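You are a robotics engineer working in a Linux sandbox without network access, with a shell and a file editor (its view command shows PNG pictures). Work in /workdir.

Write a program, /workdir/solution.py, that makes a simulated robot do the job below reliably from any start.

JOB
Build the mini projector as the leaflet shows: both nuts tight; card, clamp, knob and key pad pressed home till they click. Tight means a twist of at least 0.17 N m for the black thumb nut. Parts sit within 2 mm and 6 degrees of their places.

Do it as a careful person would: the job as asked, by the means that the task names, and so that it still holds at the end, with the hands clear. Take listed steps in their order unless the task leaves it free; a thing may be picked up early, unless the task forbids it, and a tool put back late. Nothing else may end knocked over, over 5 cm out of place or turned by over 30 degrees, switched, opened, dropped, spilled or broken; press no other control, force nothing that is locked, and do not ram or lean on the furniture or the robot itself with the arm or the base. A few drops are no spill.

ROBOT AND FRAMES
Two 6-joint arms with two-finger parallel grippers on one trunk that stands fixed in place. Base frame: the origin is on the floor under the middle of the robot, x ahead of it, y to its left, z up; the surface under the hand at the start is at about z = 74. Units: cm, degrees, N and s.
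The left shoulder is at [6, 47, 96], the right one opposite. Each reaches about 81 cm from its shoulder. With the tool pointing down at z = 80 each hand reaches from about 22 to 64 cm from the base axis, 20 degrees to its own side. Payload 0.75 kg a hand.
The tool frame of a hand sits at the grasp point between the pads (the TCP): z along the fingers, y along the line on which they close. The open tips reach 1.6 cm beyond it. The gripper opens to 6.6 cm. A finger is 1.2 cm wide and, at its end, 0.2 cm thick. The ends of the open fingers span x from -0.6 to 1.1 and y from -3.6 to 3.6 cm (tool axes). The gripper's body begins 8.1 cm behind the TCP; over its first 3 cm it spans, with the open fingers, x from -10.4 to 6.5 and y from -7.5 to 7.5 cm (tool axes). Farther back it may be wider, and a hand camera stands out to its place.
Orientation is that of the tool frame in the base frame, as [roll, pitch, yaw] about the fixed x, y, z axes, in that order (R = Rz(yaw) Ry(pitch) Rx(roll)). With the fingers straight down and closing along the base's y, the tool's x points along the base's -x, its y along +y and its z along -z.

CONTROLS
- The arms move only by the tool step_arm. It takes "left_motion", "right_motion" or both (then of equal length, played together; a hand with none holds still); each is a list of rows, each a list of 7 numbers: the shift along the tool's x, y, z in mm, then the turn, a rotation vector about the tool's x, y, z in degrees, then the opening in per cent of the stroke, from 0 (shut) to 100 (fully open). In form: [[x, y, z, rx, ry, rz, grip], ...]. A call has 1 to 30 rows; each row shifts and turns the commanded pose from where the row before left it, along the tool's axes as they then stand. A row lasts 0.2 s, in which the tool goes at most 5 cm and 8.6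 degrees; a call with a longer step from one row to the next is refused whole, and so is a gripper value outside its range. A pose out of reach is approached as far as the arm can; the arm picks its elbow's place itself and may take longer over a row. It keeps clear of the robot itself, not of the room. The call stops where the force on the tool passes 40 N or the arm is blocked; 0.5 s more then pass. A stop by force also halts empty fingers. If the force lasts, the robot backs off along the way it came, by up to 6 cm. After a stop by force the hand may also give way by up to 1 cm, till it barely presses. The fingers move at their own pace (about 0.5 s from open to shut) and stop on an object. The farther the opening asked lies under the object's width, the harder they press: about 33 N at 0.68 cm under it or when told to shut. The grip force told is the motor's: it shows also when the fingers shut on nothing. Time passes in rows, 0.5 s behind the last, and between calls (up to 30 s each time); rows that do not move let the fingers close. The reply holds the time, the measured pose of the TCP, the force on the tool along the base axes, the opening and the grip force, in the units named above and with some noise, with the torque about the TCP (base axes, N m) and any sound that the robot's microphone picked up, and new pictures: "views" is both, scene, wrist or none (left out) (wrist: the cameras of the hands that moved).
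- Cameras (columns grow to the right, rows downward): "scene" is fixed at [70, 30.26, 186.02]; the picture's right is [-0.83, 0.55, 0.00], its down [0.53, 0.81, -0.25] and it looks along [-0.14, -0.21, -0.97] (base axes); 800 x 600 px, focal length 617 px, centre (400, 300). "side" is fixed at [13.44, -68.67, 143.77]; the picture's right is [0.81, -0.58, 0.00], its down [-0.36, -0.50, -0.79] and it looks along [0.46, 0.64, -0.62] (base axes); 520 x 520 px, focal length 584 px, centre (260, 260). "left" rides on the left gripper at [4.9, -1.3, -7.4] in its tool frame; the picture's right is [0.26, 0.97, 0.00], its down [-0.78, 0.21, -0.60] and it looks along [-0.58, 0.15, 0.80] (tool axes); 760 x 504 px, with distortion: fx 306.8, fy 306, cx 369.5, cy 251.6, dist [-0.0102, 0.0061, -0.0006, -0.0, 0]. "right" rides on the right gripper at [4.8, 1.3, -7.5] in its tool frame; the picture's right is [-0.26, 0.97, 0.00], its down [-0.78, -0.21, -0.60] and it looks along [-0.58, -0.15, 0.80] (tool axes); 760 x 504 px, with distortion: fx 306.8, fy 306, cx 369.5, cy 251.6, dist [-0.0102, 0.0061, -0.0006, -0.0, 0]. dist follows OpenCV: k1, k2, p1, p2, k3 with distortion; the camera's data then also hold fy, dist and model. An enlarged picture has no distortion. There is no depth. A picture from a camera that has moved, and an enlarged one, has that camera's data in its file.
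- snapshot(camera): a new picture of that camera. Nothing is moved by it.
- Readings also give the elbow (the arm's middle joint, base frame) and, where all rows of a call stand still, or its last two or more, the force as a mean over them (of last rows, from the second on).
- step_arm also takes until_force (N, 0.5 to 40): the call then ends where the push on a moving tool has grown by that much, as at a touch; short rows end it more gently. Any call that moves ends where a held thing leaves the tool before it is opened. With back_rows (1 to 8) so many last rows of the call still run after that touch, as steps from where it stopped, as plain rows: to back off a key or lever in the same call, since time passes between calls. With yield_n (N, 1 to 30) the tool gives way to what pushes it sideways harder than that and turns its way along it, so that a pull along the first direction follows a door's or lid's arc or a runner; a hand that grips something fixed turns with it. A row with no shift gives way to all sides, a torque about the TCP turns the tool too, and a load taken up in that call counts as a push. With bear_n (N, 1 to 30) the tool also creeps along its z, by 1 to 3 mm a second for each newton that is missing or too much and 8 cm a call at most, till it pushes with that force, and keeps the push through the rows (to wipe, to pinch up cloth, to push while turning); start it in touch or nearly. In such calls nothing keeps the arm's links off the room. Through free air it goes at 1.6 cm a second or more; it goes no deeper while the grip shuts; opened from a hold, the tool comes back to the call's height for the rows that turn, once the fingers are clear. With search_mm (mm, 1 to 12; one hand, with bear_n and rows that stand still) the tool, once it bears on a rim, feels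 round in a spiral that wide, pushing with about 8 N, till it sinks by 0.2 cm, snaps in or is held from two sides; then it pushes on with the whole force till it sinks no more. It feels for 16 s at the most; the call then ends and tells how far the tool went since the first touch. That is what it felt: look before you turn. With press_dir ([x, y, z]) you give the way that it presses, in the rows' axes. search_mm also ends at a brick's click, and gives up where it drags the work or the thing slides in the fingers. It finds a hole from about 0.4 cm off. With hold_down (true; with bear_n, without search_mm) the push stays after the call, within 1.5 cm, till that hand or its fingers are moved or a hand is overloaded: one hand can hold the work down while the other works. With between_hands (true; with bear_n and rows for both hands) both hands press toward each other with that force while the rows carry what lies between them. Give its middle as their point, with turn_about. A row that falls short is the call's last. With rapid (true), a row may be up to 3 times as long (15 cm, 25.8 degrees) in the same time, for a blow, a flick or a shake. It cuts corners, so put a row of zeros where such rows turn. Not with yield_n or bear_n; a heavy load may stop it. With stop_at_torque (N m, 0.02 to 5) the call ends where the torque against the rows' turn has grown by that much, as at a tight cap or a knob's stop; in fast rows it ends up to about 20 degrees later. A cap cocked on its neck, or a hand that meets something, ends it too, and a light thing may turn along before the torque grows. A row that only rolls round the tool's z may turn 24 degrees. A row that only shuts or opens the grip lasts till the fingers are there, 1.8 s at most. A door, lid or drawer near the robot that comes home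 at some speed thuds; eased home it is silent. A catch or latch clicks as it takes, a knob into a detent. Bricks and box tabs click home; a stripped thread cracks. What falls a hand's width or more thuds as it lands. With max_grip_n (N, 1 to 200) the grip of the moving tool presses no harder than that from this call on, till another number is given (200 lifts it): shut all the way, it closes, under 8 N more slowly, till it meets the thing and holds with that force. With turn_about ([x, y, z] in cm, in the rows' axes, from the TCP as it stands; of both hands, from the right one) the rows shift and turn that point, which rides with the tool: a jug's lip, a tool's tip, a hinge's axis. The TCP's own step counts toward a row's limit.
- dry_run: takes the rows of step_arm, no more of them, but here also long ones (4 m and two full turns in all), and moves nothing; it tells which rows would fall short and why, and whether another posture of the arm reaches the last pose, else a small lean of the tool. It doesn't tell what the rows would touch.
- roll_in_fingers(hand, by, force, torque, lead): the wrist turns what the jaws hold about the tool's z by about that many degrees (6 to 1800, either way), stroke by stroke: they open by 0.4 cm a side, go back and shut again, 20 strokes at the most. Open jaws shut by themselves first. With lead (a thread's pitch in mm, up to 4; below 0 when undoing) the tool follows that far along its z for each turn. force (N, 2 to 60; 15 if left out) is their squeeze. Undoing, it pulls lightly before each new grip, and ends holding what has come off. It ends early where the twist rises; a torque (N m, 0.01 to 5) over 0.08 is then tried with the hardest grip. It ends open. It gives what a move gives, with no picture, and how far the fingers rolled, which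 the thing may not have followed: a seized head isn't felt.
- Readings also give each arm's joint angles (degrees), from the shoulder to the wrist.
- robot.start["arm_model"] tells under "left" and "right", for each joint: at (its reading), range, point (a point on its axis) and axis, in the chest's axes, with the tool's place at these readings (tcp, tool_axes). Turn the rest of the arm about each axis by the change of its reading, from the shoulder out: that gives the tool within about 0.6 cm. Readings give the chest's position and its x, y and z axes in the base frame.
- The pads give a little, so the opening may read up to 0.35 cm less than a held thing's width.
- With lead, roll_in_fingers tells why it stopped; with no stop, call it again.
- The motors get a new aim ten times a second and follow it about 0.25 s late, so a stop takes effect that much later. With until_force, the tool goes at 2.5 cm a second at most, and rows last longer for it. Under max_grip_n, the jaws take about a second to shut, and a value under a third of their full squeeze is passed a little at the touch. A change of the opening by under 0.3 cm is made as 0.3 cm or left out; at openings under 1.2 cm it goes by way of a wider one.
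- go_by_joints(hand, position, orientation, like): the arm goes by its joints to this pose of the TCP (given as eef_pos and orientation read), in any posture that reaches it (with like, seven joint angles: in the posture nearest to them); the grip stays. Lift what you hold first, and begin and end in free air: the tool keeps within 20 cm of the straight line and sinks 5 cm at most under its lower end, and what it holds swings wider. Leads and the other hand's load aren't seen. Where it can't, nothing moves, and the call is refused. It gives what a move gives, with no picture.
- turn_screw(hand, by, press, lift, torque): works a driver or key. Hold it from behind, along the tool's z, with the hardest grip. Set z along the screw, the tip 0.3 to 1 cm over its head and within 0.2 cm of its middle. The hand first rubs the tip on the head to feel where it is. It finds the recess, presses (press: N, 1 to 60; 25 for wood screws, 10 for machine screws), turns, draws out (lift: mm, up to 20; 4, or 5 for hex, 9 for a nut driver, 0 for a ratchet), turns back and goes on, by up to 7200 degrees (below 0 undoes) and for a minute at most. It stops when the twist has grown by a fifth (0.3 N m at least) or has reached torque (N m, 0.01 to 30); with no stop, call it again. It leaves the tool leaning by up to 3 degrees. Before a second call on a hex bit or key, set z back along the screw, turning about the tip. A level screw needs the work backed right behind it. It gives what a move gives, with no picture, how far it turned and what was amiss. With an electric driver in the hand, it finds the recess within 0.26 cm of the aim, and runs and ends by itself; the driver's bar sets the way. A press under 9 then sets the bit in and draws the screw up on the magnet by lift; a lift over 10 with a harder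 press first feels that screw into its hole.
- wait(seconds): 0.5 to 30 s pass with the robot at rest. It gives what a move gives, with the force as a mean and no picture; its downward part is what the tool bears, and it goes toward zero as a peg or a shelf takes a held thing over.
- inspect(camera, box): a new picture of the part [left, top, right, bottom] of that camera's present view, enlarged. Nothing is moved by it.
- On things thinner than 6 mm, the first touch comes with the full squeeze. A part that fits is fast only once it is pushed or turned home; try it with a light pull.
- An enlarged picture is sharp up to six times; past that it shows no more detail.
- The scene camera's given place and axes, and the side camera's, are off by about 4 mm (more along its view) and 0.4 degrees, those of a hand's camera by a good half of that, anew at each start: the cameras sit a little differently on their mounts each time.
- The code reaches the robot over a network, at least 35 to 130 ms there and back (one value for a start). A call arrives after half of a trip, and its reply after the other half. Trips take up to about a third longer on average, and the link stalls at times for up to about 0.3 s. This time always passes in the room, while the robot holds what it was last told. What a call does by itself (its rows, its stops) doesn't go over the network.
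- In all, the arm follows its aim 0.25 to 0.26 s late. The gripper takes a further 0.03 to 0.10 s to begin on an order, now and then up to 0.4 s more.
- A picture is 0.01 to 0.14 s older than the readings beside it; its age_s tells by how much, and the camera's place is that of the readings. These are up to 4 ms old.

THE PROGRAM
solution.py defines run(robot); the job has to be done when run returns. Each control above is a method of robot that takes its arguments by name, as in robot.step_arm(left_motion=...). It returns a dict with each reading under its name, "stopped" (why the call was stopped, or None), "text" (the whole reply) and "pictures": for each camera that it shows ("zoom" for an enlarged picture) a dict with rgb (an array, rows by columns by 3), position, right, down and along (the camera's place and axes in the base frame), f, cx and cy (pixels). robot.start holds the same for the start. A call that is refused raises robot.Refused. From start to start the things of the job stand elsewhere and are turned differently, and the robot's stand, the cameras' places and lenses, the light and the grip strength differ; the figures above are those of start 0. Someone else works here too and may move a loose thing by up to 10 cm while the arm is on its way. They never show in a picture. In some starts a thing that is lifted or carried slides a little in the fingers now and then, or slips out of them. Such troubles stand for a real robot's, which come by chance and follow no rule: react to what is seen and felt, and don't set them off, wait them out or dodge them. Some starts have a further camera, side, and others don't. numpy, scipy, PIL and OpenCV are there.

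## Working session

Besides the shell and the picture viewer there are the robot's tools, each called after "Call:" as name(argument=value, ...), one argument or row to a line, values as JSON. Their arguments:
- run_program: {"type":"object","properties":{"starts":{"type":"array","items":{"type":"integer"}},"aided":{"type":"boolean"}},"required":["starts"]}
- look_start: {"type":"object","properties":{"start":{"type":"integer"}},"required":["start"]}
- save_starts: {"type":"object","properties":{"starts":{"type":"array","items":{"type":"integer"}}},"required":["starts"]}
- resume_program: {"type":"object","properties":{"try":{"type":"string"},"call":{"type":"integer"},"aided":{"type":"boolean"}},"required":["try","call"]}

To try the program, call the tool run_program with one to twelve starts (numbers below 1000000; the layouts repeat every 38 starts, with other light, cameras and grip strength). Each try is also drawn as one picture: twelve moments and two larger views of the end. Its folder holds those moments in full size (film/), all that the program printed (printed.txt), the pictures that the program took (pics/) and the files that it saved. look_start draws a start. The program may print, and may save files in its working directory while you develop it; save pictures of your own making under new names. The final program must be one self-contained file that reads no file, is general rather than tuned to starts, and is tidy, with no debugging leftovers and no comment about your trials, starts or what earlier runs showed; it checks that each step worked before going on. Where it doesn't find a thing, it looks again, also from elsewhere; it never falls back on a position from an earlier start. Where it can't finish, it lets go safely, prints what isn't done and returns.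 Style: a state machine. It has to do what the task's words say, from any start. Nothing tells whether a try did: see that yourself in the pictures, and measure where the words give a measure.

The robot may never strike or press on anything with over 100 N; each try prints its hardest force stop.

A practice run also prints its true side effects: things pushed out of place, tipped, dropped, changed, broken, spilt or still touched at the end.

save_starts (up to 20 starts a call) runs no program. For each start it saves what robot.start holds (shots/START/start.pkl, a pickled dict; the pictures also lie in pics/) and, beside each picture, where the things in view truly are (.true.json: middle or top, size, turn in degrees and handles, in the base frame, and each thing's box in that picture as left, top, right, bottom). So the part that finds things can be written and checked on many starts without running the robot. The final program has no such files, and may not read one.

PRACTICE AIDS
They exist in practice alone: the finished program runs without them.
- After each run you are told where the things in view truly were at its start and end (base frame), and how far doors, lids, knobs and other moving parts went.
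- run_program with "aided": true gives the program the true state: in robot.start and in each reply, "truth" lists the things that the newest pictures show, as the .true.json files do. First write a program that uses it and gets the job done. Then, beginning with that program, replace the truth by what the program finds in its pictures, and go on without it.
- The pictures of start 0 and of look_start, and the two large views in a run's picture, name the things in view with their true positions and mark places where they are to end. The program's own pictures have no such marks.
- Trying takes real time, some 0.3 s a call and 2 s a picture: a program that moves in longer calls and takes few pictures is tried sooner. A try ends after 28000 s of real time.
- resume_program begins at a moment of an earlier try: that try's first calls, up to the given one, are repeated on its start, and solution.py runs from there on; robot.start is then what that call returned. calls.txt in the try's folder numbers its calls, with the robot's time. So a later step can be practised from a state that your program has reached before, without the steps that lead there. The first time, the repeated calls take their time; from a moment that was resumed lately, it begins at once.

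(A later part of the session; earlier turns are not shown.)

Call:
run_program(
  starts=[149,150,151,152,153,154,155,156,157,158,159,160],
)

```text
start 149: the program ran to its end; ended at 1543 s after 889 calls; force stops 0; side effects: none; picture: runs/069_start149/film.png
truly, at the start (base frame, cm): projector chassis middle [47.2, 1.9, 77.5], turned -178.0 degrees; finned lamp block middle [67.6, 17.5, 76.2], turned 88.0 degrees; reflector funnel middle [34.5, 32.8, 76.2], turned -39.0 degrees; grooved lens plate middle [49.1, 30.8, 76.8], turned -92.0 degrees; orange heat filter middle [48.9, 22.8, 76.8], turned -92.0 degrees; blue picture panel middle [49.2, 34.8, 76.8], turned -92.0 degrees; grooved lens plate middle [48.7, 18.8, 76.8], turned -92.0 degrees; green framed mirror middle [49.0, 26.8, 76.8], turned -92.0 degrees; cooling fan middle [33.2, 14.7, 76.0], turned 129.0 degrees; green main board middle [23.7, 4.0, 75.0], turned 54.0 degrees; speaker middle [30.2, 24.1, 75.1], turned -113.0 degrees; projector lens middle [24.0, -4.3, 75.8], turned 161.0 degrees; white projector cover middle [52.9, -32.8, 77.4], turned -99.0 degrees; red driver card middle [24.2, 14.2, 75.8], turned -61.0 degrees; yellow lens clamp middle [31.5, -0.6, 74.6], turned -120.0 degrees; black thumb nut middle [36.0, -9.3, 74.6], turned 65.0 degrees
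truly, at the end (base frame, cm): projector chassis middle [37.5, 5.5, 77.5], turned -174.0 degrees; finned lamp block middle [45.3, 3.9, 77.0], turned -174.0 degrees; reflector funnel middle [42.4, 3.6, 77.0], turned -174.0 degrees; grooved lens plate middle [40.1, 3.4, 77.0], turned -174.0 degrees; orange heat filter middle [38.7, 3.2, 77.0], turned -174.0 degrees; blue picture panel middle [37.3, 3.0, 77.0], turned -174.0 degrees; grooved lens plate middle [35.9, 2.9, 77.0], turned -174.0 degrees; green framed mirror middle [31.9, 2.5, 77.0], turned -129.0 degrees; cooling fan middle [43.7, 9.4, 76.8], turned 6.0 degrees; green main board middle [40.0, 9.3, 76.3], turned -174.0 degrees; speaker middle [35.8, 8.8, 75.9], turned 6.0 degrees; projector lens middle [31.2, 9.5, 77.4], turned -174.0 degrees; white projector cover middle [37.5, 5.6, 79.0], turned -174.0 degrees; red driver card middle [40.5, 8.2, 76.8], turned 5.0 degrees; yellow lens clamp middle [31.5, 7.0, 77.2], turned -175.0 degrees; black thumb nut middle [29.7, -0.3, 80.6], turned -64.0 degrees
carry: the clamp has been moved
grasp: the fingers do not get down to the lens
the projector is built

start 150: the program ran to its end; ended at 1474 s after 832 calls; force stops 0; side effects: none; picture: runs/069_start150/film.png
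truly, at the start (base frame, cm): projector chassis middle [49.5, -1.1, 77.5], turned -111.0 degrees; finned lamp block middle [27.1, 0.0, 76.2], turned -180.0 degrees; reflector funnel middle [63.8, 14.4, 76.2], turned -11.0 degrees; grooved lens plate middle [52.2, 35.2, 76.8], turned -96.0 degrees; orange heat filter middle [51.4, 27.3, 76.8], turned -96.0 degrees; blue picture panel middle [52.6, 39.2, 76.8], turned -96.0 degrees; grooved lens plate middle [51.0, 23.3, 76.8], turned -96.0 degrees; green framed mirror middle [51.8, 31.3, 76.8], turned -96.0 degrees; cooling fan middle [33.2, 32.4, 76.0], turned -75.0 degrees; green main board middle [39.5, 21.4, 75.0], turned 71.0 degrees; speaker middle [63.3, 20.7, 75.1], turned -83.0 degrees; projector lens middle [52.7, -19.0, 75.8], turned 21.0 degrees; white projector cover middle [64.8, -38.3, 77.4], turned 174.0 degrees; red driver card middle [30.8, 16.2, 75.8], turned -53.0 degrees; yellow lens clamp middle [62.4, -22.1, 74.6], turned -55.0 degrees; black thumb nut middle [37.9, -32.3, 74.6], turned 48.0 degrees
truly, at the end (base frame, cm): projector chassis middle [34.9, 1.2, 77.5], turned -93.0 degrees; finned lamp block middle [37.7, 8.8, 77.0], turned -93.0 degrees; reflector funnel middle [37.5, 5.8, 77.0], turned -93.0 degrees; grooved lens plate middle [37.4, 3.5, 77.0], turned -93.0 degrees; orange heat filter middle [37.4, 2.1, 77.0], turned 87.0 degrees; blue picture panel middle [37.3, 0.7, 77.0], turned 87.0 degrees; grooved lens plate middle [37.3, -0.7, 77.0], turned 87.0 degrees; green framed mirror middle [37.1, -4.7, 77.0], turned 132.0 degrees; cooling fan middle [31.9, 8.0, 76.8], turned -93.0 degrees; green main board middle [31.6, 4.3, 76.3], turned -93.0 degrees; speaker middle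 [31.4, 0.1, 75.9], turned -93.0 degrees; projector lens middle [29.9, -4.4, 77.4], turned -93.0 degrees; white projector cover middle [34.9, 1.3, 79.0], turned -93.0 degrees; red driver card middle [32.7, 4.6, 76.8], turned -93.0 degrees; yellow lens clamp middle [32.5, -4.5, 77.2], turned -92.0 degrees; black thumb nut middle [39.5, -7.3, 80.6], turned 117.0 degrees
lift: the left arm stopped in row 8 (left hand): the held thing left the tool; the commanded pose is now the measured one
approach: the nut has been moved
lift: the right arm stopped in row 7 (right hand): the held thing left the tool; the commanded pose is now the measured one
the projector is built

start 151: the program ran to its end; ended at 2489 s after 1280 calls; force stops 0; side effects: none; picture: runs/069_start151/film.png
truly, at the start (base frame, cm): projector chassis middle [28.7, 11.0, 77.5], turned 84.0 degrees; finned lamp block middle [26.4, 52.1, 76.2], turned -115.0 degrees; reflector funnel middle [48.8, 1.9, 76.2], turned 176.0 degrees; grooved lens plate middle [43.3, 42.1, 76.8], turned -75.0 degrees; orange heat filter middle [45.3, 34.4, 76.8], turned -75.0 degrees; blue picture panel middle [42.2, 46.0, 76.8], turned -75.0 degrees; grooved lens plate middle [46.3, 30.5, 76.8], turned -75.0 degrees; green framed mirror middle [44.3, 38.2, 76.8], turned -75.0 degrees; cooling fan middle [41.8, 19.7, 76.0], turned 16.0 degrees; green main board middle [49.1, 13.8, 75.0], turned -134.0 degrees; speaker middle [24.5, 38.1, 75.1], turned 33.0 degrees; projector lens middle [25.5, -9.7, 75.8], turned 130.0 degrees; white projector cover middle [49.8, -18.0, 77.4], turned -107.0 degrees; red driver card middle [24.3, 27.5, 75.8], turned -75.0 degrees; yellow lens clamp middle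 [25.3, -22.4, 74.6], turned -28.0 degrees; black thumb nut middle [42.7, 8.0, 74.6], turned 84.0 degrees
truly, at the end (base frame, cm): projector chassis middle [32.4, 5.1, 77.5], turned -162.0 degrees; finned lamp block middle [40.5, 5.1, 77.0], turned -162.0 degrees; reflector funnel middle [37.7, 4.2, 77.0], turned -162.0 degrees; grooved lens plate middle [35.4, 3.5, 77.0], turned -162.0 degrees; orange heat filter middle [34.1, 3.1, 77.0], turned -162.0 degrees; blue picture panel middle [32.8, 2.7, 77.0], turned -162.0 degrees; grooved lens plate middle [31.4, 2.2, 77.0], turned -162.0 degrees; green framed mirror middle [27.6, 1.0, 77.0], turned -117.0 degrees; cooling fan middle [37.7, 10.2, 76.8], turned -162.0 degrees; green main board middle [34.1, 9.3, 76.3], turned -162.0 degrees; speaker middle [30.1, 8.0, 75.9], turned 18.0 degrees; projector lens middle [25.5, 7.7, 77.4], turned -163.0 degrees; white projector cover middle [32.4, 5.1, 79.0], turned -162.0 degrees; red driver card middle [34.8, 8.3, 76.8], turned 18.0 degrees; yellow lens clamp middle [26.2, 5.3, 77.2], turned -163.0 degrees; black thumb nut middle [38.9, 12.4, 80.6], turned 26.0 degrees
lift: the left arm stopped in row 9 (left hand): the held thing left the tool; the commanded pose is now the measured one
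lift: the left arm stopped in row 9 (left hand): the held thing left the tool; the commanded pose is now the measured one
approach: the speaker is not where it was
examine: the speaker is not where it was
examine: the speaker is not where it was
approach: the speaker is not where it was
examine: the speaker is not where it was
examine: the speaker is not where it was
grasp: the speaker has moved
approach: the speaker is not where it was
examine: the speaker is not where it was
examine: the speaker is not where it was
examine: the speaker is not where it was
lift: the left arm stopped in row 6 (left hand): the held thing left the tool; the commanded pose is now the measured one
verify: the lens does not sit in its place
the projector is built

start 152: the program ran to its end; ended at 1900 s after 1059 calls; force stops 0; side effects: none; picture: runs/069_start152/film.png
truly, at the start (base frame, cm): projector chassis middle [43.1, 10.3, 77.5], turned -88.0 degrees; finned lamp block middle [39.1, 45.8, 76.2], turned 37.0 degrees; reflector funnel middle [41.0, 38.9, 76.2], turned 87.0 degrees; grooved lens plate middle [53.0, 46.0, 76.8], turned -90.0 degrees; orange heat filter middle [53.0, 38.0, 76.8], turned -90.0 degrees; blue picture panel middle [53.0, 50.0, 76.8], turned -90.0 degrees; grooved lens plate middle [53.0, 34.0, 76.8], turned -90.0 degrees; green framed mirror middle [53.0, 42.0, 76.8], turned -90.0 degrees; cooling fan middle [68.6, 35.2, 76.0], turned -115.0 degrees; green main board middle [56.5, 22.0, 75.0], turned -63.0 degrees; speaker middle [61.6, 50.3, 75.1], turned 159.0 degrees; projector lens middle [31.6, -11.0, 75.8], turned -60.0 degrees; white projector cover middle [65.0, -24.4, 77.4], turned 35.0 degrees; red driver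 card middle [28.4, 28.3, 75.8], turned -84.0 degrees; yellow lens clamp middle [38.2, -22.7, 74.6], turned 59.0 degrees; black thumb nut middle [27.4, -19.7, 74.6], turned 54.0 degrees
truly, at the end (base frame, cm): projector chassis middle [35.8, 5.7, 77.5], turned -166.0 degrees; finned lamp block middle [43.9, 5.2, 77.0], turned -166.0 degrees; reflector funnel middle [41.0, 4.5, 77.0], turned -166.0 degrees; grooved lens plate middle [38.8, 4.0, 77.0], turned -166.0 degrees; orange heat filter middle [37.4, 3.6, 77.0], turned -166.0 degrees; blue picture panel middle [36.1, 3.2, 77.0], turned -166.0 degrees; grooved lens plate middle [34.7, 2.9, 77.0], turned -166.0 degrees; green framed mirror middle [30.8, 1.9, 77.0], turned -121.0 degrees; cooling fan middle [41.4, 10.5, 76.8], turned -166.0 degrees; green main board middle [37.8, 9.8, 76.3], turned -166.0 degrees; speaker middle [33.7, 8.8, 75.9], turned -166.0 degrees; projector lens middle [29.1, 8.8, 77.4], turned -166.0 degrees; white projector cover middle [35.8, 5.6, 79.0], turned -166.0 degrees; red driver card middle [38.5, 8.8, 76.8], turned -166.0 degrees; yellow lens clamp middle [29.7, 6.3, 77.2], turned -166.0 degrees; black thumb nut middle [29.0, -1.2, 80.6], turned 80.0 degrees
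sweep: cannot find the lamp
lift: the left arm stopped in row 9 (left hand): the held thing left the tool; the commanded pose is now the measured one
carry: the left arm stopped in row 7 (left hand): the held thing left the tool; the commanded pose is now the measured one
verify: the fan does not sit in its place
grasp: the fingers did not close on the fan
approach: the fan is not where it was
examine: the fan is not where it was
the projector is built

start 153: the program ran to its end; ended at 1355 s after 819 calls; force stops 0; side effects: none; picture: runs/069_start153/film.png
truly, at the start (base frame, cm): projector chassis middle [31.9, 19.1, 77.5], turned -86.0 degrees; finned lamp block middle [59.6, 47.9, 76.2], turned 2.0 degrees; reflector funnel middle [32.0, 58.2, 76.2], turned 31.0 degrees; grooved lens plate middle [40.5, 52.4, 76.8], turned -85.0 degrees; orange heat filter middle [41.2, 44.4, 76.8], turned -85.0 degrees; blue picture panel middle [40.2, 56.4, 76.8], turned -85.0 degrees; grooved lens plate middle [41.5, 40.4, 76.8], turned -85.0 degrees; green framed mirror middle [40.9, 48.4, 76.8], turned -85.0 degrees; cooling fan middle [47.4, 19.0, 76.0], turned -84.0 degrees; green main board middle [52.0, 6.2, 75.0], turned -17.0 degrees; speaker middle [47.7, 29.9, 75.1], turned -27.0 degrees; projector lens middle [21.8, 0.9, 75.8], turned 134.0 degrees; white projector cover middle [49.2, -12.0, 77.4], turned 93.0 degrees; red driver card middle [31.5, 40.7, 75.8], turned -101.0 degrees; yellow lens clamp middle [21.0, 16.7, 74.6], turned 89.0 degrees; black thumb nut middle [20.1, 8.7, 74.6], turned -101.0 degrees
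truly, at the end (base frame, cm): projector chassis middle [31.3, 20.0, 77.5], turned -86.0 degrees; finned lamp block middle [33.2, 27.8, 77.0], turned -86.0 degrees; reflector funnel middle [33.4, 24.9, 77.0], turned -86.0 degrees; grooved lens plate middle [33.6, 22.6, 77.0], turned -86.0 degrees; orange heat filter middle [33.7, 21.2, 77.0], turned -86.0 degrees; blue picture panel middle [33.8, 19.8, 77.0], turned -86.0 degrees; grooved lens plate middle [33.9, 18.4, 77.0], turned -86.0 degrees; green framed mirror middle [34.2, 14.4, 77.0], turned -41.0 degrees; cooling fan middle [27.6, 26.3, 76.8], turned 94.0 degrees; green main board middle [27.6, 22.6, 76.3], turned -86.0 degrees; speaker middle [28.0, 18.5, 75.9], turned -86.0 degrees; projector lens middle [27.1, 13.9, 77.4], turned -86.0 degrees; white projector cover middle [31.3, 20.0, 79.0], turned -86.0 degrees; red driver card middle [28.7, 23.1, 76.8], turned 94.0 degrees; yellow lens clamp middle [29.7, 14.1, 77.2], turned -86.0 degrees; black thumb nut middle [25.8, 28.0, 80.6], turned -136.0 degrees
grasp: the fingers did not close on the board
grasp: the fingers did not close on the board
the projector is built

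start 154: the program ran to its end; ended at 1340 s after 814 calls; force stops 0; side effects: none; picture: runs/069_start154/film.png
truly, at the start (base frame, cm): projector chassis middle [44.9, 6.0, 77.5], turned -93.0 degrees; finned lamp block middle [69.0, 46.1, 76.2], turned 95.0 degrees; reflector funnel middle [30.2, 8.5, 76.2], turned -177.0 degrees; grooved lens plate middle [50.5, 41.3, 76.8], turned -95.0 degrees; orange heat filter middle [49.9, 33.3, 76.8], turned -95.0 degrees; blue picture panel middle [50.9, 45.3, 76.8], turned -95.0 degrees; grooved lens plate middle [49.5, 29.4, 76.8], turned -95.0 degrees; green framed mirror middle [50.2, 37.3, 76.8], turned -95.0 degrees; cooling fan middle [32.6, 2.5, 76.0], turned -59.0 degrees; green main board middle [32.8, 46.9, 75.0], turned -56.0 degrees; speaker middle [38.4, 31.7, 75.1], turned 70.0 degrees; projector lens middle [61.5, 13.3, 75.8], turned 78.0 degrees; white projector cover middle [56.8, -33.0, 77.4], turned -20.0 degrees; red driver card middle [35.1, 24.4, 75.8], turned -87.0 degrees; yellow lens clamp middle [56.6, -3.7, 74.6], turned -93.0 degrees; black thumb nut middle [32.6, -3.2, 74.6], turned -150.0 degrees
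truly, at the end (base frame, cm): projector chassis middle [33.8, 12.9, 77.5], turned -85.0 degrees; finned lamp block middle [35.5, 20.7, 77.0], turned -85.0 degrees; reflector funnel middle [35.8, 17.8, 77.0], turned -85.0 degrees; grooved lens plate middle [36.0, 15.5, 77.0], turned -85.0 degrees; orange heat filter middle [36.2, 14.0, 77.0], turned -85.0 degrees; blue picture panel middle [36.3, 12.7, 77.0], turned -85.0 degrees; grooved lens plate middle [36.4, 11.3, 77.0], turned -85.0 degrees; green framed mirror middle [36.8, 7.3, 77.0], turned -40.0 degrees; cooling fan middle [30.0, 19.2, 76.8], turned 95.0 degrees; green main board middle [30.1, 15.4, 76.3], turned -85.0 degrees; speaker middle [30.5, 11.2, 75.9], turned 95.0 degrees; projector lens middle [29.7, 6.6, 77.4], turned -84.0 degrees; white projector cover middle [33.8, 12.9, 79.0], turned -85.0 degrees; red driver card middle [31.2, 15.9, 76.8], turned 95.0 degrees; yellow lens clamp middle [32.2, 6.9, 77.2], turned 95.0 degrees; black thumb nut middle [39.5, 5.0, 80.6], turned -177.0 degrees
grasp: the speaker has moved
approach: the speaker is not where it was
the projector is built

start 155: the program ran to its end; ended at 1359 s after 835 calls; force stops 1, the hardest at 41 N; side effects: none; picture: runs/069_start155/film.png
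truly, at the start (base frame, cm): projector chassis middle [40.0, 13.0, 77.5], turned -90.0 degrees; finned lamp block middle [30.2, 39.0, 76.2], turned 110.0 degrees; reflector funnel middle [51.9, 22.8, 76.2], turned -88.0 degrees; grooved lens plate middle [47.2, 46.4, 76.8], turned -90.0 degrees; orange heat filter middle [47.1, 38.4, 76.8], turned -90.0 degrees; blue picture panel middle [47.2, 50.4, 76.8], turned -90.0 degrees; grooved lens plate middle [47.1, 34.4, 76.8], turned -90.0 degrees; green framed mirror middle [47.2, 42.4, 76.8], turned -90.0 degrees; cooling fan middle [55.9, 45.1, 76.0], turned -89.0 degrees; green main board middle [31.4, 30.4, 75.0], turned 98.0 degrees; speaker middle [28.3, 18.0, 75.1], turned -9.0 degrees; projector lens middle [52.9, 12.0, 75.8], turned -76.0 degrees; white projector cover middle [47.3, -21.4, 77.4], turned 151.0 degrees; red driver card middle [24.7, 30.6, 75.8], turned -110.0 degrees; yellow lens clamp middle [25.0, 9.2, 74.6], turned -76.0 degrees; black thumb nut middle [50.9, -2.2, 74.6], turned -64.0 degrees
truly, at the end (base frame, cm): projector chassis middle [36.7, 14.6, 77.5], turned -92.0 degrees; finned lamp block middle [39.3, 22.2, 77.0], turned -92.0 degrees; reflector funnel middle [39.3, 19.2, 77.0], turned -92.0 degrees; grooved lens plate middle [39.2, 16.9, 77.0], turned -92.0 degrees; orange heat filter middle [39.1, 15.5, 77.0], turned -92.0 degrees; blue picture panel middle [39.1, 14.1, 77.0], turned -92.0 degrees; grooved lens plate middle [39.0, 12.7, 77.0], turned -92.0 degrees; green framed mirror middle [38.9, 8.7, 77.0], turned -47.0 degrees; cooling fan middle [33.6, 21.3, 76.8], turned 88.0 degrees; green main board middle [33.3, 17.6, 76.3], turned -92.0 degrees; speaker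 middle [33.2, 13.4, 75.9], turned 88.0 degrees; projector lens middle [31.8, 9.0, 77.4], turned -92.0 degrees; white projector cover middle [36.6, 14.6, 79.0], turned -92.0 degrees; yellow lens clamp middle [34.4, 8.9, 77.2], turned -92.0 degrees; black thumb nut middle [32.0, 23.2, 80.6], turned 122.0 degrees; black thumb nut middle [41.4, 6.1, 80.6], turned -1.0 degrees
press: the left arm fell short of its reach
press: the left arm fell short of its reach
grasp: the nut has moved
approach: the nut is not where it was
the projector is built

start 156: the program ran to its end; ended at 1143 s after 716 calls; force stops 0; side effects: none; picture: runs/069_start156/film.png
truly, at the start (base frame, cm): projector chassis middle [48.7, 4.2, 77.5], turned -162.0 degrees; finned lamp block middle [47.2, 17.6, 76.2], turned -145.0 degrees; reflector funnel middle [37.8, 34.7, 76.2], turned -50.0 degrees; grooved lens plate middle [46.2, 40.3, 76.8], turned -88.0 degrees; orange heat filter middle [46.5, 32.3, 76.8], turned -88.0 degrees; blue picture panel middle [46.1, 44.3, 76.8], turned -88.0 degrees; grooved lens plate middle [46.6, 28.3, 76.8], turned -88.0 degrees; green framed mirror middle [46.4, 36.3, 76.8], turned -88.0 degrees; cooling fan middle [31.6, 43.6, 76.0], turned 172.0 degrees; green main board middle [62.6, 26.6, 75.0], turned -178.0 degrees; speaker middle [40.6, 17.1, 75.1], turned -171.0 degrees; projector lens middle [30.6, -14.3, 75.9], turned -143.0 degrees; white projector cover middle [51.5, -29.4, 77.4], turned 167.0 degrees; red driver card middle [32.1, 26.9, 75.8], turned -69.0 degrees; yellow lens clamp middle [49.4, -11.4, 74.6], turned 72.0 degrees; black thumb nut middle [60.1, -16.3, 74.6], turned -21.0 degrees
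truly, at the end (base frame, cm): projector chassis middle [31.6, 3.7, 77.5], turned -151.0 degrees; finned lamp block middle [39.5, 5.3, 77.0], turned -151.0 degrees; reflector funnel middle [36.9, 3.9, 77.0], turned -151.0 degrees; grooved lens plate middle [34.9, 2.7, 77.0], turned -151.0 degrees; orange heat filter middle [33.7, 2.0, 77.0], turned -151.0 degrees; blue picture panel middle [32.4, 1.4, 77.0], turned -151.0 degrees; grooved lens plate middle [31.2, 0.7, 77.0], turned -151.0 degrees; green framed mirror middle [27.7, -1.3, 77.0], turned -106.0 degrees; cooling fan middle [35.8, 9.7, 76.8], turned 29.0 degrees; green main board middle [32.5, 8.1, 76.3], turned -151.0 degrees; speaker middle [28.8, 6.1, 75.9], turned -151.0 degrees; projector lens middle [24.2, 4.9, 77.4], turned -150.0 degrees; white projector cover middle [31.6, 3.7, 79.0], turned -151.0 degrees; red driver card middle [33.4, 7.3, 76.8], turned 29.0 degrees; yellow lens clamp middle [25.5, 2.7, 77.2], turned -151.0 degrees; black thumb nut middle [36.6, 12.1, 80.6], turned -38.0 degrees
the projector is built

start 157: the program ran to its end; ended at 1490 s after 843 calls; force stops 0; side effects: none; picture: runs/069_start157/film.png
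truly, at the start (base frame, cm): projector chassis middle [44.6, 11.3, 77.5], turned 85.0 degrees; finned lamp block middle [39.8, 28.6, 76.2], turned 104.0 degrees; reflector funnel middle [52.8, 53.0, 76.2], turned 70.0 degrees; grooved lens plate middle [48.0, 41.0, 76.8], turned -90.0 degrees; orange heat filter middle [48.0, 33.0, 76.8], turned -90.0 degrees; blue picture panel middle [48.0, 45.0, 76.8], turned -90.0 degrees; grooved lens plate middle [48.0, 29.0, 76.8], turned -90.0 degrees; green framed mirror middle [48.0, 37.0, 76.8], turned -90.0 degrees; cooling fan middle [54.2, -6.9, 76.0], turned -43.0 degrees; green main board middle [56.8, 21.4, 75.0], turned 75.0 degrees; speaker middle [40.0, 50.5, 75.1], turned 68.0 degrees; projector lens middle [29.5, 6.8, 75.8], turned -100.0 degrees; white projector cover middle [54.4, -30.3, 77.4], turned 87.0 degrees; red driver card middle [23.6, 25.0, 75.8], turned -121.0 degrees; yellow lens clamp middle [58.2, -14.2, 74.6], turned 67.0 degrees; black thumb nut middle [57.5, -0.2, 74.6], turned 139.0 degrees
truly, at the end (base frame, cm): projector chassis middle [33.8, 1.4, 77.5], turned 9.0 degrees; finned lamp block middle [25.8, 2.5, 77.0], turned 9.0 degrees; reflector funnel middle [28.7, 3.0, 77.0], turned 9.0 degrees; grooved lens plate middle [31.1, 3.4, 77.0], turned 9.0 degrees; orange heat filter middle [32.4, 3.6, 77.0], turned 9.0 degrees; blue picture panel middle [33.8, 3.9, 77.0], turned 9.0 degrees; grooved lens plate middle [35.2, 4.1, 77.0], turned 10.0 degrees; green framed mirror middle [39.1, 4.8, 77.0], turned 54.0 degrees; cooling fan middle [27.8, -2.9, 76.8], turned -170.0 degrees; green main board middle [31.5, -2.5, 76.3], turned 10.0 degrees; speaker middle [35.6, -1.8,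 75.9], turned -170.0 degrees; projector lens middle [40.3, -2.2, 77.4], turned 9.0 degrees; white projector cover middle [33.8, 1.4, 79.0], turned 9.0 degrees; red driver card middle [30.9, -1.5, 76.8], turned 9.0 degrees; yellow lens clamp middle [39.9, 0.3, 77.2], turned -170.0 degrees; black thumb nut middle [41.2, 7.7, 80.6], turned -47.0 degrees
carry: the left arm stopped in row 6 (left hand): the held thing left the tool; the commanded pose is now the measured one
examine: the funnel is not where it was
lift: the left arm stopped in row 9 (left hand): the held thing left the tool; the commanded pose is now the measured one
the projector is built

start 158: the program ran to its end; ended at 1290 s after 784 calls; force stops 0; side effects: none; picture: runs/069_start158/film.png
truly, at the start (base frame, cm): projector chassis middle [51.4, 0.2, 77.5], turned -89.0 degrees; finned lamp block middle [50.8, 30.4, 76.2], turned -99.0 degrees; reflector funnel middle [33.8, 33.9, 76.2], turned -128.0 degrees; grooved lens plate middle [64.0, 34.3, 76.8], turned -89.0 degrees; orange heat filter middle [64.1, 26.4, 76.8], turned -89.0 degrees; blue picture panel middle [63.9, 38.3, 76.8], turned -89.0 degrees; grooved lens plate middle [64.2, 22.4, 76.8], turned -89.0 degrees; green framed mirror middle [64.0, 30.4, 76.8], turned -89.0 degrees; cooling fan middle [42.7, 25.5, 76.0], turned -96.0 degrees; green main board middle [33.2, 6.5, 75.0], turned 106.0 degrees; speaker middle [44.7, 48.4, 75.1], turned -114.0 degrees; projector lens middle [63.7, 3.3, 75.8], turned 1.0 degrees; white projector cover middle [62.4, -27.1, 77.4], turned -74.0 degrees; red driver card middle [33.6, 21.1, 75.8], turned -107.0 degrees; yellow lens clamp middle [38.3, -4.6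, 74.6], turned -143.0 degrees; black thumb nut middle [60.3, -13.3, 74.6], turned 89.0 degrees
truly, at the end (base frame, cm): projector chassis middle [34.0, 4.2, 77.5], turned -97.0 degrees; finned lamp block middle [37.2, 11.5, 77.0], turned -97.0 degrees; reflector funnel middle [36.9, 8.6, 77.0], turned -97.0 degrees; grooved lens plate middle [36.6, 6.3, 77.0], turned -97.0 degrees; orange heat filter middle [36.5, 4.9, 77.0], turned -97.0 degrees; blue picture panel middle [36.3, 3.5, 77.0], turned -97.0 degrees; grooved lens plate middle [36.1, 2.1, 77.0], turned -97.0 degrees; green framed mirror middle [35.7, -1.9, 77.0], turned 128.0 degrees; cooling fan middle [31.5, 11.1, 76.8], turned 83.0 degrees; green main board middle [30.8, 7.5, 76.3], turned -97.0 degrees; speaker middle [30.4, 3.3, 75.9], turned 83.0 degrees; projector lens middle [28.6, -1.1, 77.4], turned -96.0 degrees; white projector cover middle [34.0, 4.2, 79.0], turned -97.0 degrees; red driver card middle [32.0, 7.7, 76.9], turned 82.0 degrees; yellow lens clamp middle [31.2, -1.3, 77.2], turned 83.0 degrees; black thumb nut middle [30.0, 13.1, 80.6], turned 38.0 degrees
verify: the white plate does not sit in its place
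the projector is built

start 159: the program ran to its end; ended at 1289 s after 774 calls; force stops 0; side effects: none; picture: runs/069_start159/film.png
truly, at the start (base frame, cm): projector chassis middle [53.7, 12.5, 77.5], turned -1.0 degrees; finned lamp block middle [35.7, 15.5, 76.2], turned 61.0 degrees; reflector funnel middle [39.2, 40.7, 76.2], turned -81.0 degrees; grooved lens plate middle [61.5, 39.4, 76.8], turned -106.0 degrees; orange heat filter middle [59.3, 31.8, 76.8], turned -106.0 degrees; blue picture panel middle [62.7, 43.3, 76.8], turned -106.0 degrees; grooved lens plate middle [58.2, 27.9, 76.8], turned -106.0 degrees; green framed mirror middle [60.4, 35.6, 76.8], turned -106.0 degrees; cooling fan middle [46.6, 57.0, 76.0], turned -99.0 degrees; green main board middle [69.6, 11.9, 75.0], turned 61.0 degrees; speaker middle [39.9, 51.6, 75.1], turned -67.0 degrees; projector lens middle [48.1, -21.5, 75.8], turned -141.0 degrees; white projector cover middle [65.1, -32.2, 77.4], turned 163.0 degrees; red driver card middle [46.1, 28.8, 75.8], turned -89.0 degrees; yellow lens clamp middle [61.9, -1.2, 74.6], turned -121.0 degrees; black thumb nut middle [55.7, 2.1, 74.6], turned 111.0 degrees
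truly, at the end (base frame, cm): projector chassis middle [36.2, 3.7, 77.5], turned -90.0 degrees; finned lamp block middle [38.6, 11.4, 77.0], turned -90.0 degrees; reflector funnel middle [38.6, 8.5, 77.0], turned -90.0 degrees; grooved lens plate middle [38.7, 1.9, 77.0], turned 90.0 degrees; orange heat filter middle [38.7, 4.7, 77.0], turned -90.0 degrees; blue picture panel middle [38.7, 3.3, 77.0], turned 90.0 degrees; grooved lens plate middle [38.6, 6.1, 77.0], turned 90.0 degrees; green framed mirror middle [38.7, -2.1, 77.0], turned 135.0 degrees; cooling fan middle [32.9, 10.3, 76.8], turned 90.0 degrees; green main board middle [32.7, 6.6, 76.3], turned -90.0 degrees; speaker middle [32.8, 2.4, 75.9], turned 90.0 degrees; projector lens middle [31.6, -2.1, 77.4], turned -91.0 degrees; white projector cover middle [36.2, 3.7, 79.0], turned -90.0 degrees; red driver card middle [33.8, 7.0, 76.8], turned 90.0 degrees; yellow lens clamp middle [34.2, -2.1, 77.2], turned 90.0 degrees; black thumb nut middle [31.2, 12.1, 80.6], turned 6.0 degrees
insert: the lens has turned in the fingers
the projector is built

start 160: the program ran to its end; ended at 1244 s after 740 calls; force stops 0; side effects: none; picture: runs/069_start160/film.png
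truly, at the start (base frame, cm): projector chassis middle [47.0, 2.7, 77.5], turned -54.0 degrees; finned lamp block middle [30.9, 50.7, 76.2], turned -28.0 degrees; reflector funnel middle [57.6, 48.9, 76.2], turned 82.0 degrees; grooved lens plate middle [48.6, 34.3, 76.8], turned -66.0 degrees; orange heat filter middle [51.7, 27.0, 76.8], turned -66.0 degrees; blue picture panel middle [47.0, 38.0, 76.8], turned -66.0 degrees; grooved lens plate middle [53.3, 23.3, 76.8], turned -66.0 degrees; green framed mirror middle [50.2, 30.7, 76.8], turned -66.0 degrees; cooling fan middle [35.4, 39.8, 76.0], turned -106.0 degrees; green main board middle [26.1, 5.0, 75.0], turned -17.0 degrees; speaker middle [36.5, 46.2, 75.1], turned 108.0 degrees; projector lens middle [59.3, -14.7, 75.8], turned -175.0 degrees; white projector cover middle [52.6, -27.8, 77.4], turned 167.0 degrees; red driver card middle [24.8, 13.9, 75.8], turned -111.0 degrees; yellow lens clamp middle [36.4, -29.4, 74.6], turned -21.0 degrees; black thumb nut middle [30.2, -39.6, 74.6], turned -70.0 degrees
truly, at the end (base frame, cm): projector chassis middle [35.1, 2.9, 77.5], turned -105.0 degrees; finned lamp block middle [39.4, 9.7, 77.0], turned -105.0 degrees; reflector funnel middle [38.6, 6.9, 77.0], turned -105.0 degrees; grooved lens plate middle [38.0, 4.6, 77.0], turned -105.0 degrees; orange heat filter middle [37.7, 3.3, 77.0], turned 76.0 degrees; blue picture panel middle [37.3, 1.9, 77.0], turned 76.0 degrees; grooved lens plate middle [37.0, 0.5, 77.0], turned -105.0 degrees; green framed mirror middle [36.0, -3.4, 77.0], turned -59.0 degrees; cooling fan middle [33.6, 10.1, 76.8], turned 75.0 degrees; green main board middle [32.5, 6.6, 76.3], turned -105.0 degrees; speaker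 middle [31.4, 2.5, 75.9], turned 75.0 degrees; projector lens middle [29.1, -1.6, 77.4], turned -105.0 degrees; white projector cover middle [35.1, 3.0, 79.0], turned -105.0 degrees; red driver card middle [33.6, 6.7, 76.8], turned 74.0 degrees; yellow lens clamp middle [31.6, -2.2, 77.2], turned -104.0 degrees; black thumb nut middle [37.9, -6.4, 80.6], turned -127.0 degrees
approach: the cover has been moved
the projector is built
```

```bash
cd /workdir; export OMP_NUM_THREADS=1 OPENBLAS_NUM_THREADS=1; cat dev/ends.py; python dev/ends.py 069; ls runs/069_start155 runs/069_start155/film
```

```text
# ends.py RUN : last film frame of each start, cropped round the white cover -> /tmp/s.png
import sys,glob,re,cv2,numpy as np
run=sys.argv[1]; tiles=[]
for d in sorted(glob.glob('/workdir/runs/%s_start*'%run),key=lambda f:int(re.findall(r'start(\d+)',f)[0])):
    im=cv2.imread(sorted(glob.glob(d+'/film/*.png'))[-1]); first=cv2.imread(sorted(glob.glob(d+'/film/*.png'))[0])
    g=cv2.blur((im.min(2).astype(float)-first.min(2)),(41,41))
    y,x=np.unravel_index(g.argmax(),g.shape); R=62
    p=cv2.copyMakeBorder(im,R,R,R,R,cv2.BORDER_CONSTANT)[y:y+2*R,x:x+2*R]
    t=cv2.resize(p,(330,330),interpolation=cv2.INTER_CUBIC); cv2.putText(t,d.split('start')[1],(4,20),0,.7,(0,255,255),2); tiles.append(t)
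while len(tiles)%4: tiles.append(np.zeros_like(tiles[0]))
cv2.imwrite('/tmp/s.png',np.vstack([np.hstack(tiles[i:i+4]) for i in range(0,len(tiles),4)]))
runs/069_start155:
calls.txt
film
film.png
pics
printed.txt
solution.py

runs/069_start155/film:
00_0s.png
01_38s.png
02_103s.png
03_151s.png
04_211s.png
05_303s.png
06_480s.png
07_659s.png
08_812s.png
09_951s.png
10_1178s.png
11_1359s.png
```

View /tmp/s.png

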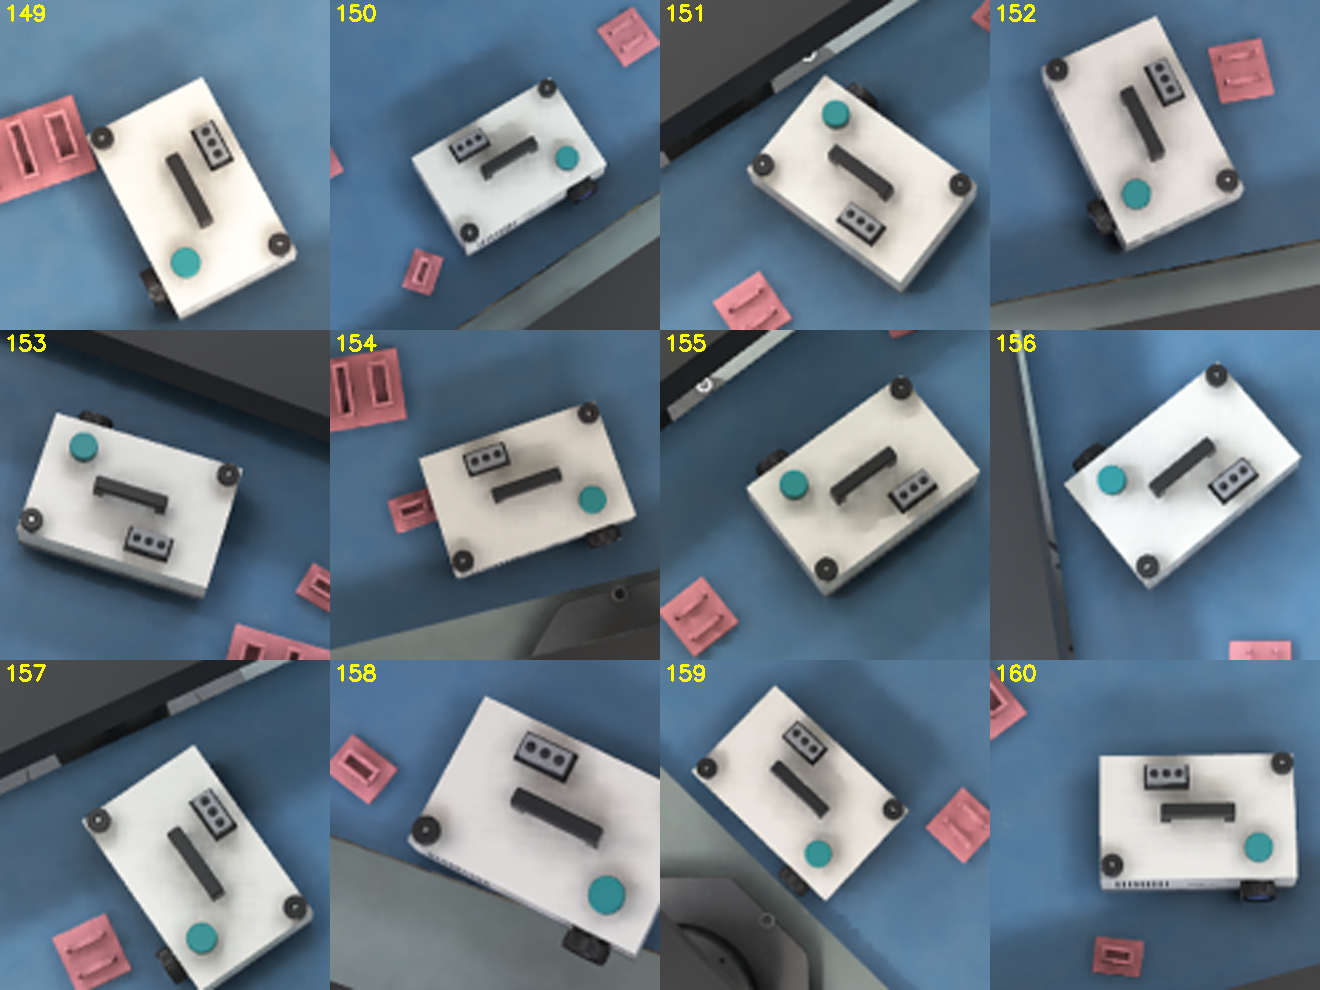

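```bash
cd /workdir/runs/069_start155; cat printed.txt | cut -c1-300 | head -20; ls pics | wc -l; ls pics | sed -n 1,400p | tr '\n' ' ' | cut -c1-3500; grep -v "step_arm$\|inspect$" calls.txt | head -20
```

```text
press: the left arm fell short of its reach
press: the left arm fell short of its reach
grasp: the nut has moved
approach: the nut is not where it was
the projector is built
470
000_left.json 000_left.png 000_right.json 000_right.png 000_scene.json 000_scene.png 000_side.json 000_side.png 004_zoom.json 004_zoom.png 005_zoom.json 005_zoom.png 006_zoom.json 006_zoom.png 007_zoom.json 007_zoom.png 008_zoom.json 008_zoom.png 009_zoom.json 009_zoom.png 010_zoom.json 010_zoom.png 012_zoom.json 012_zoom.png 013_zoom.json 013_zoom.png 014_zoom.json 014_zoom.png 015_zoom.json 015_zoom.png 016_zoom.json 016_zoom.png 018_zoom.json 018_zoom.png 019_zoom.json 019_zoom.png 020_zoom.json 020_zoom.png 021_zoom.json 021_zoom.png 022_zoom.json 022_zoom.png 024_zoom.json 024_zoom.png 025_zoom.json 025_zoom.png 029_zoom.json 029_zoom.png 032_zoom.json 032_zoom.png 034_zoom.json 034_zoom.png 037_zoom.json 037_zoom.png 040_zoom.json 040_zoom.png 043_zoom.json 043_zoom.png 044_zoom.json 044_zoom.png 046_zoom.json 046_zoom.png 055_zoom.json 055_zoom.png 057_zoom.json 057_zoom.png 063_zoom.json 063_zoom.png 068_zoom.json 068_zoom.png 072_zoom.json 072_zoom.png 075_zoom.json 075_zoom.png 076_zoom.json 076_zoom.png 078_zoom.json 078_zoom.png 086_zoom.json 086_zoom.png 088_zoom.json 088_zoom.png 094_zoom.json 094_zoom.png 098_zoom.json 098_zoom.png 100_zoom.json 100_zoom.png 103_zoom.json 103_zoom.png 104_zoom.json 104_zoom.png 106_zoom.json 106_zoom.png 113_zoom.json 113_zoom.png 115_zoom.json 115_zoom.png 121_zoom.json 121_zoom.png 128_zoom.json 128_zoom.png 129_zoom.json 129_zoom.png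 131_zoom.json 131_zoom.png 138_zoom.json 138_zoom.png 140_zoom.json 140_zoom.png 146_zoom.json 146_zoom.png 150_zoom.json 150_zoom.png 153_zoom.json 153_zoom.png 155_zoom.json 155_zoom.png 156_zoom.json 156_zoom.png 157_zoom.json 157_zoom.png 159_zoom.json 159_zoom.png 168_zoom.json 168_zoom.png 170_zoom.json 170_zoom.png 175_zoom.json 175_zoom.png 179_zoom.json 179_zoom.png 182_zoom.json 182_zoom.png 184_zoom.json 184_zoom.png 185_zoom.json 185_zoom.png 187_zoom.json 187_zoom.png 194_zoom.json 194_zoom.png 196_zoom.json 196_zoom.png 203_zoom.json 203_zoom.png 207_zoom.json 207_zoom.png 209_zoom.json 209_zoom.png 212_zoom.json 212_zoom.png 213_zoom.json 213_zoom.png 215_zoom.json 215_zoom.png 221_zoom.json 221_zoom.png 223_zoom.json 223_zoom.png 230_zoom.json 230_zoom.png 234_zoom.json 234_zoom.png 237_zoom.json 237_zoom.png 239_zoom.json 239_zoom.png 240_zoom.json 240_zoom.png 242_zoom.json 242_zoom.png 249_zoom.json 249_zoom.png 251_zoom.json 251_zoom.png 256_zoom.json 256_zoom.png 260_zoom.json 260_zoom.png 262_zoom.json 262_zoom.png 265_zoom.json 265_zoom.png 266_zoom.json 266_zoom.png 268_zoom.json 268_zoom.png 274_zoom.json 274_zoom.png 276_zoom.json 276_zoom.png 283_zoom.json 283_zoom.png 287_zoom.json 287_zoom.png 289_zoom.json 289_zoom.png 291_zoom.json 291_zoom.png 292_zoom.json 292_zoom.png 295_zoom.json 295_zoom.png 302_zoom.json 302_zoom.png 304_zoom.json 304_zoom.png 310_zoom.json 310_zoom.png 314_zoom.json 314_zoom.png 316_zoom.json 316_zoom.png 318_zoom.json 318_zoom.png 319_zoom.json 319_zoom.png 321_zoom.json 321_zoom.png 328_zoom.json 328_zoom.png 330_zoom.json 330_zoom.png 335_zoom.json 335_zoom.png 339_zoom.json 339_zoom.png 341_zoom.json 341_zoom.png 345_zoom.json 345_zoom.png 346_zoom.json 346_zoom.png 348_zoom.json 348_zoom.png 354_zoom.json 354_zoom.png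 356_zoom.json 356_zoom.png 360_zoom.json 360_zoom.png 365_zoom.json 365_zoom.png 370_zoom.json 370_zoom.png 373_zoom.json 373_zoom.png 376_zoom.json 376_zoom.png 377_zoom.json 377_zoom.png 379_zoom.json 379_zoom.png 386_zoom.json 386_zoom.png 387_zoom.json 387_zoom.png 395_zoom.json
1 2.9 s go_by_joints
2 6.2 s go_by_joints
377 596.0 s go_by_joints
391 613.9 s go_by_joints
444 702.2 s go_by_joints
604 967.9 s go_by_joints
752 1206.8 s go_by_joints
```

View /workdir/runs/069_start155/film.png

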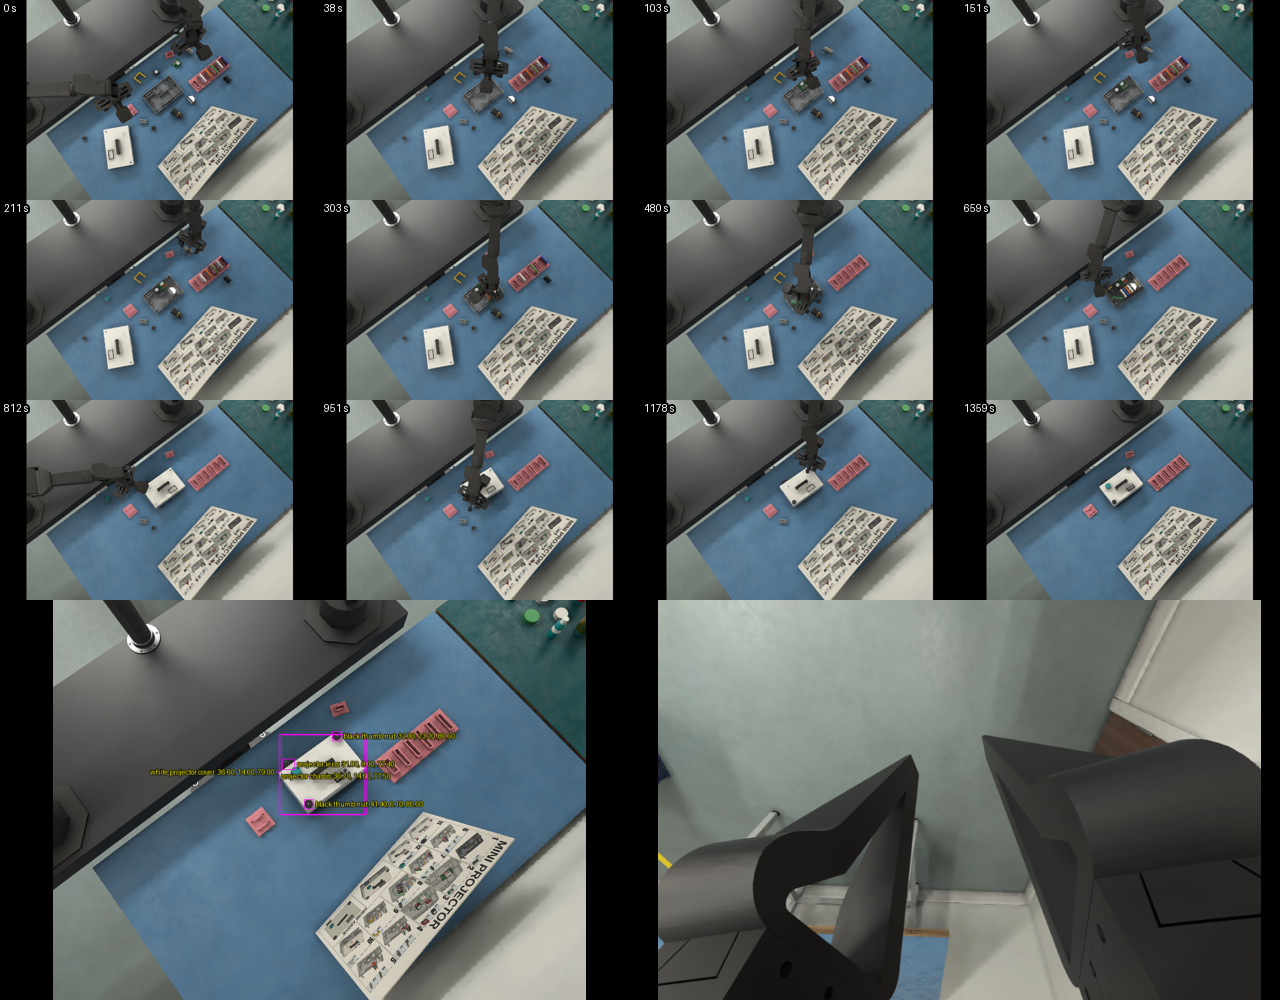

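```bash
cd /workdir/runs/069_start155; awk '$2>690 && $2<840' calls.txt | grep inspect | tr '\n' ';' ; python - <<'E'
import cv2,numpy as np,glob,json
def tile(n):
    im=cv2.imread('pics/%03d_zoom.png'%n); im=(255*(im/255.)**.7).astype(np.uint8); t=cv2.resize(im,(420,300)); cv2.putText(t,str(n),(4,20),0,.7,(0,255,255),2); return t
have=sorted(int(f.split('/')[1][:3]) for f in glob.glob('pics/*_zoom.png'))
pick=[103,106,113,115,131,138]+[n for n in have if 425<n<500][::2][:6]
T=[tile(n) for n in pick]
while len(T)%3: T.append(T[0]*0)
cv2.imwrite('/tmp/s.png',np.vstack([np.hstack(T[i:i+3]) for i in range(0,len(T),3)]))
E
```

```text
443 701.3 s inspect;457 727.6 s inspect;459 731.7 s inspect;461 735.3 s inspect;463 739.0 s inspect;464 739.2 s inspect;466 741.8 s inspect;471 748.1 s inspect;474 760.9 s inspect;475 761.2 s inspect;478 766.1 s inspect;485 777.1 s inspect;489 780.9 s inspect;492 791.4 s inspect;494 799.3 s inspect;495 799.4 s inspect;497 801.6 s inspect;503 811.7 s inspect;504 811.8 s inspect;
```

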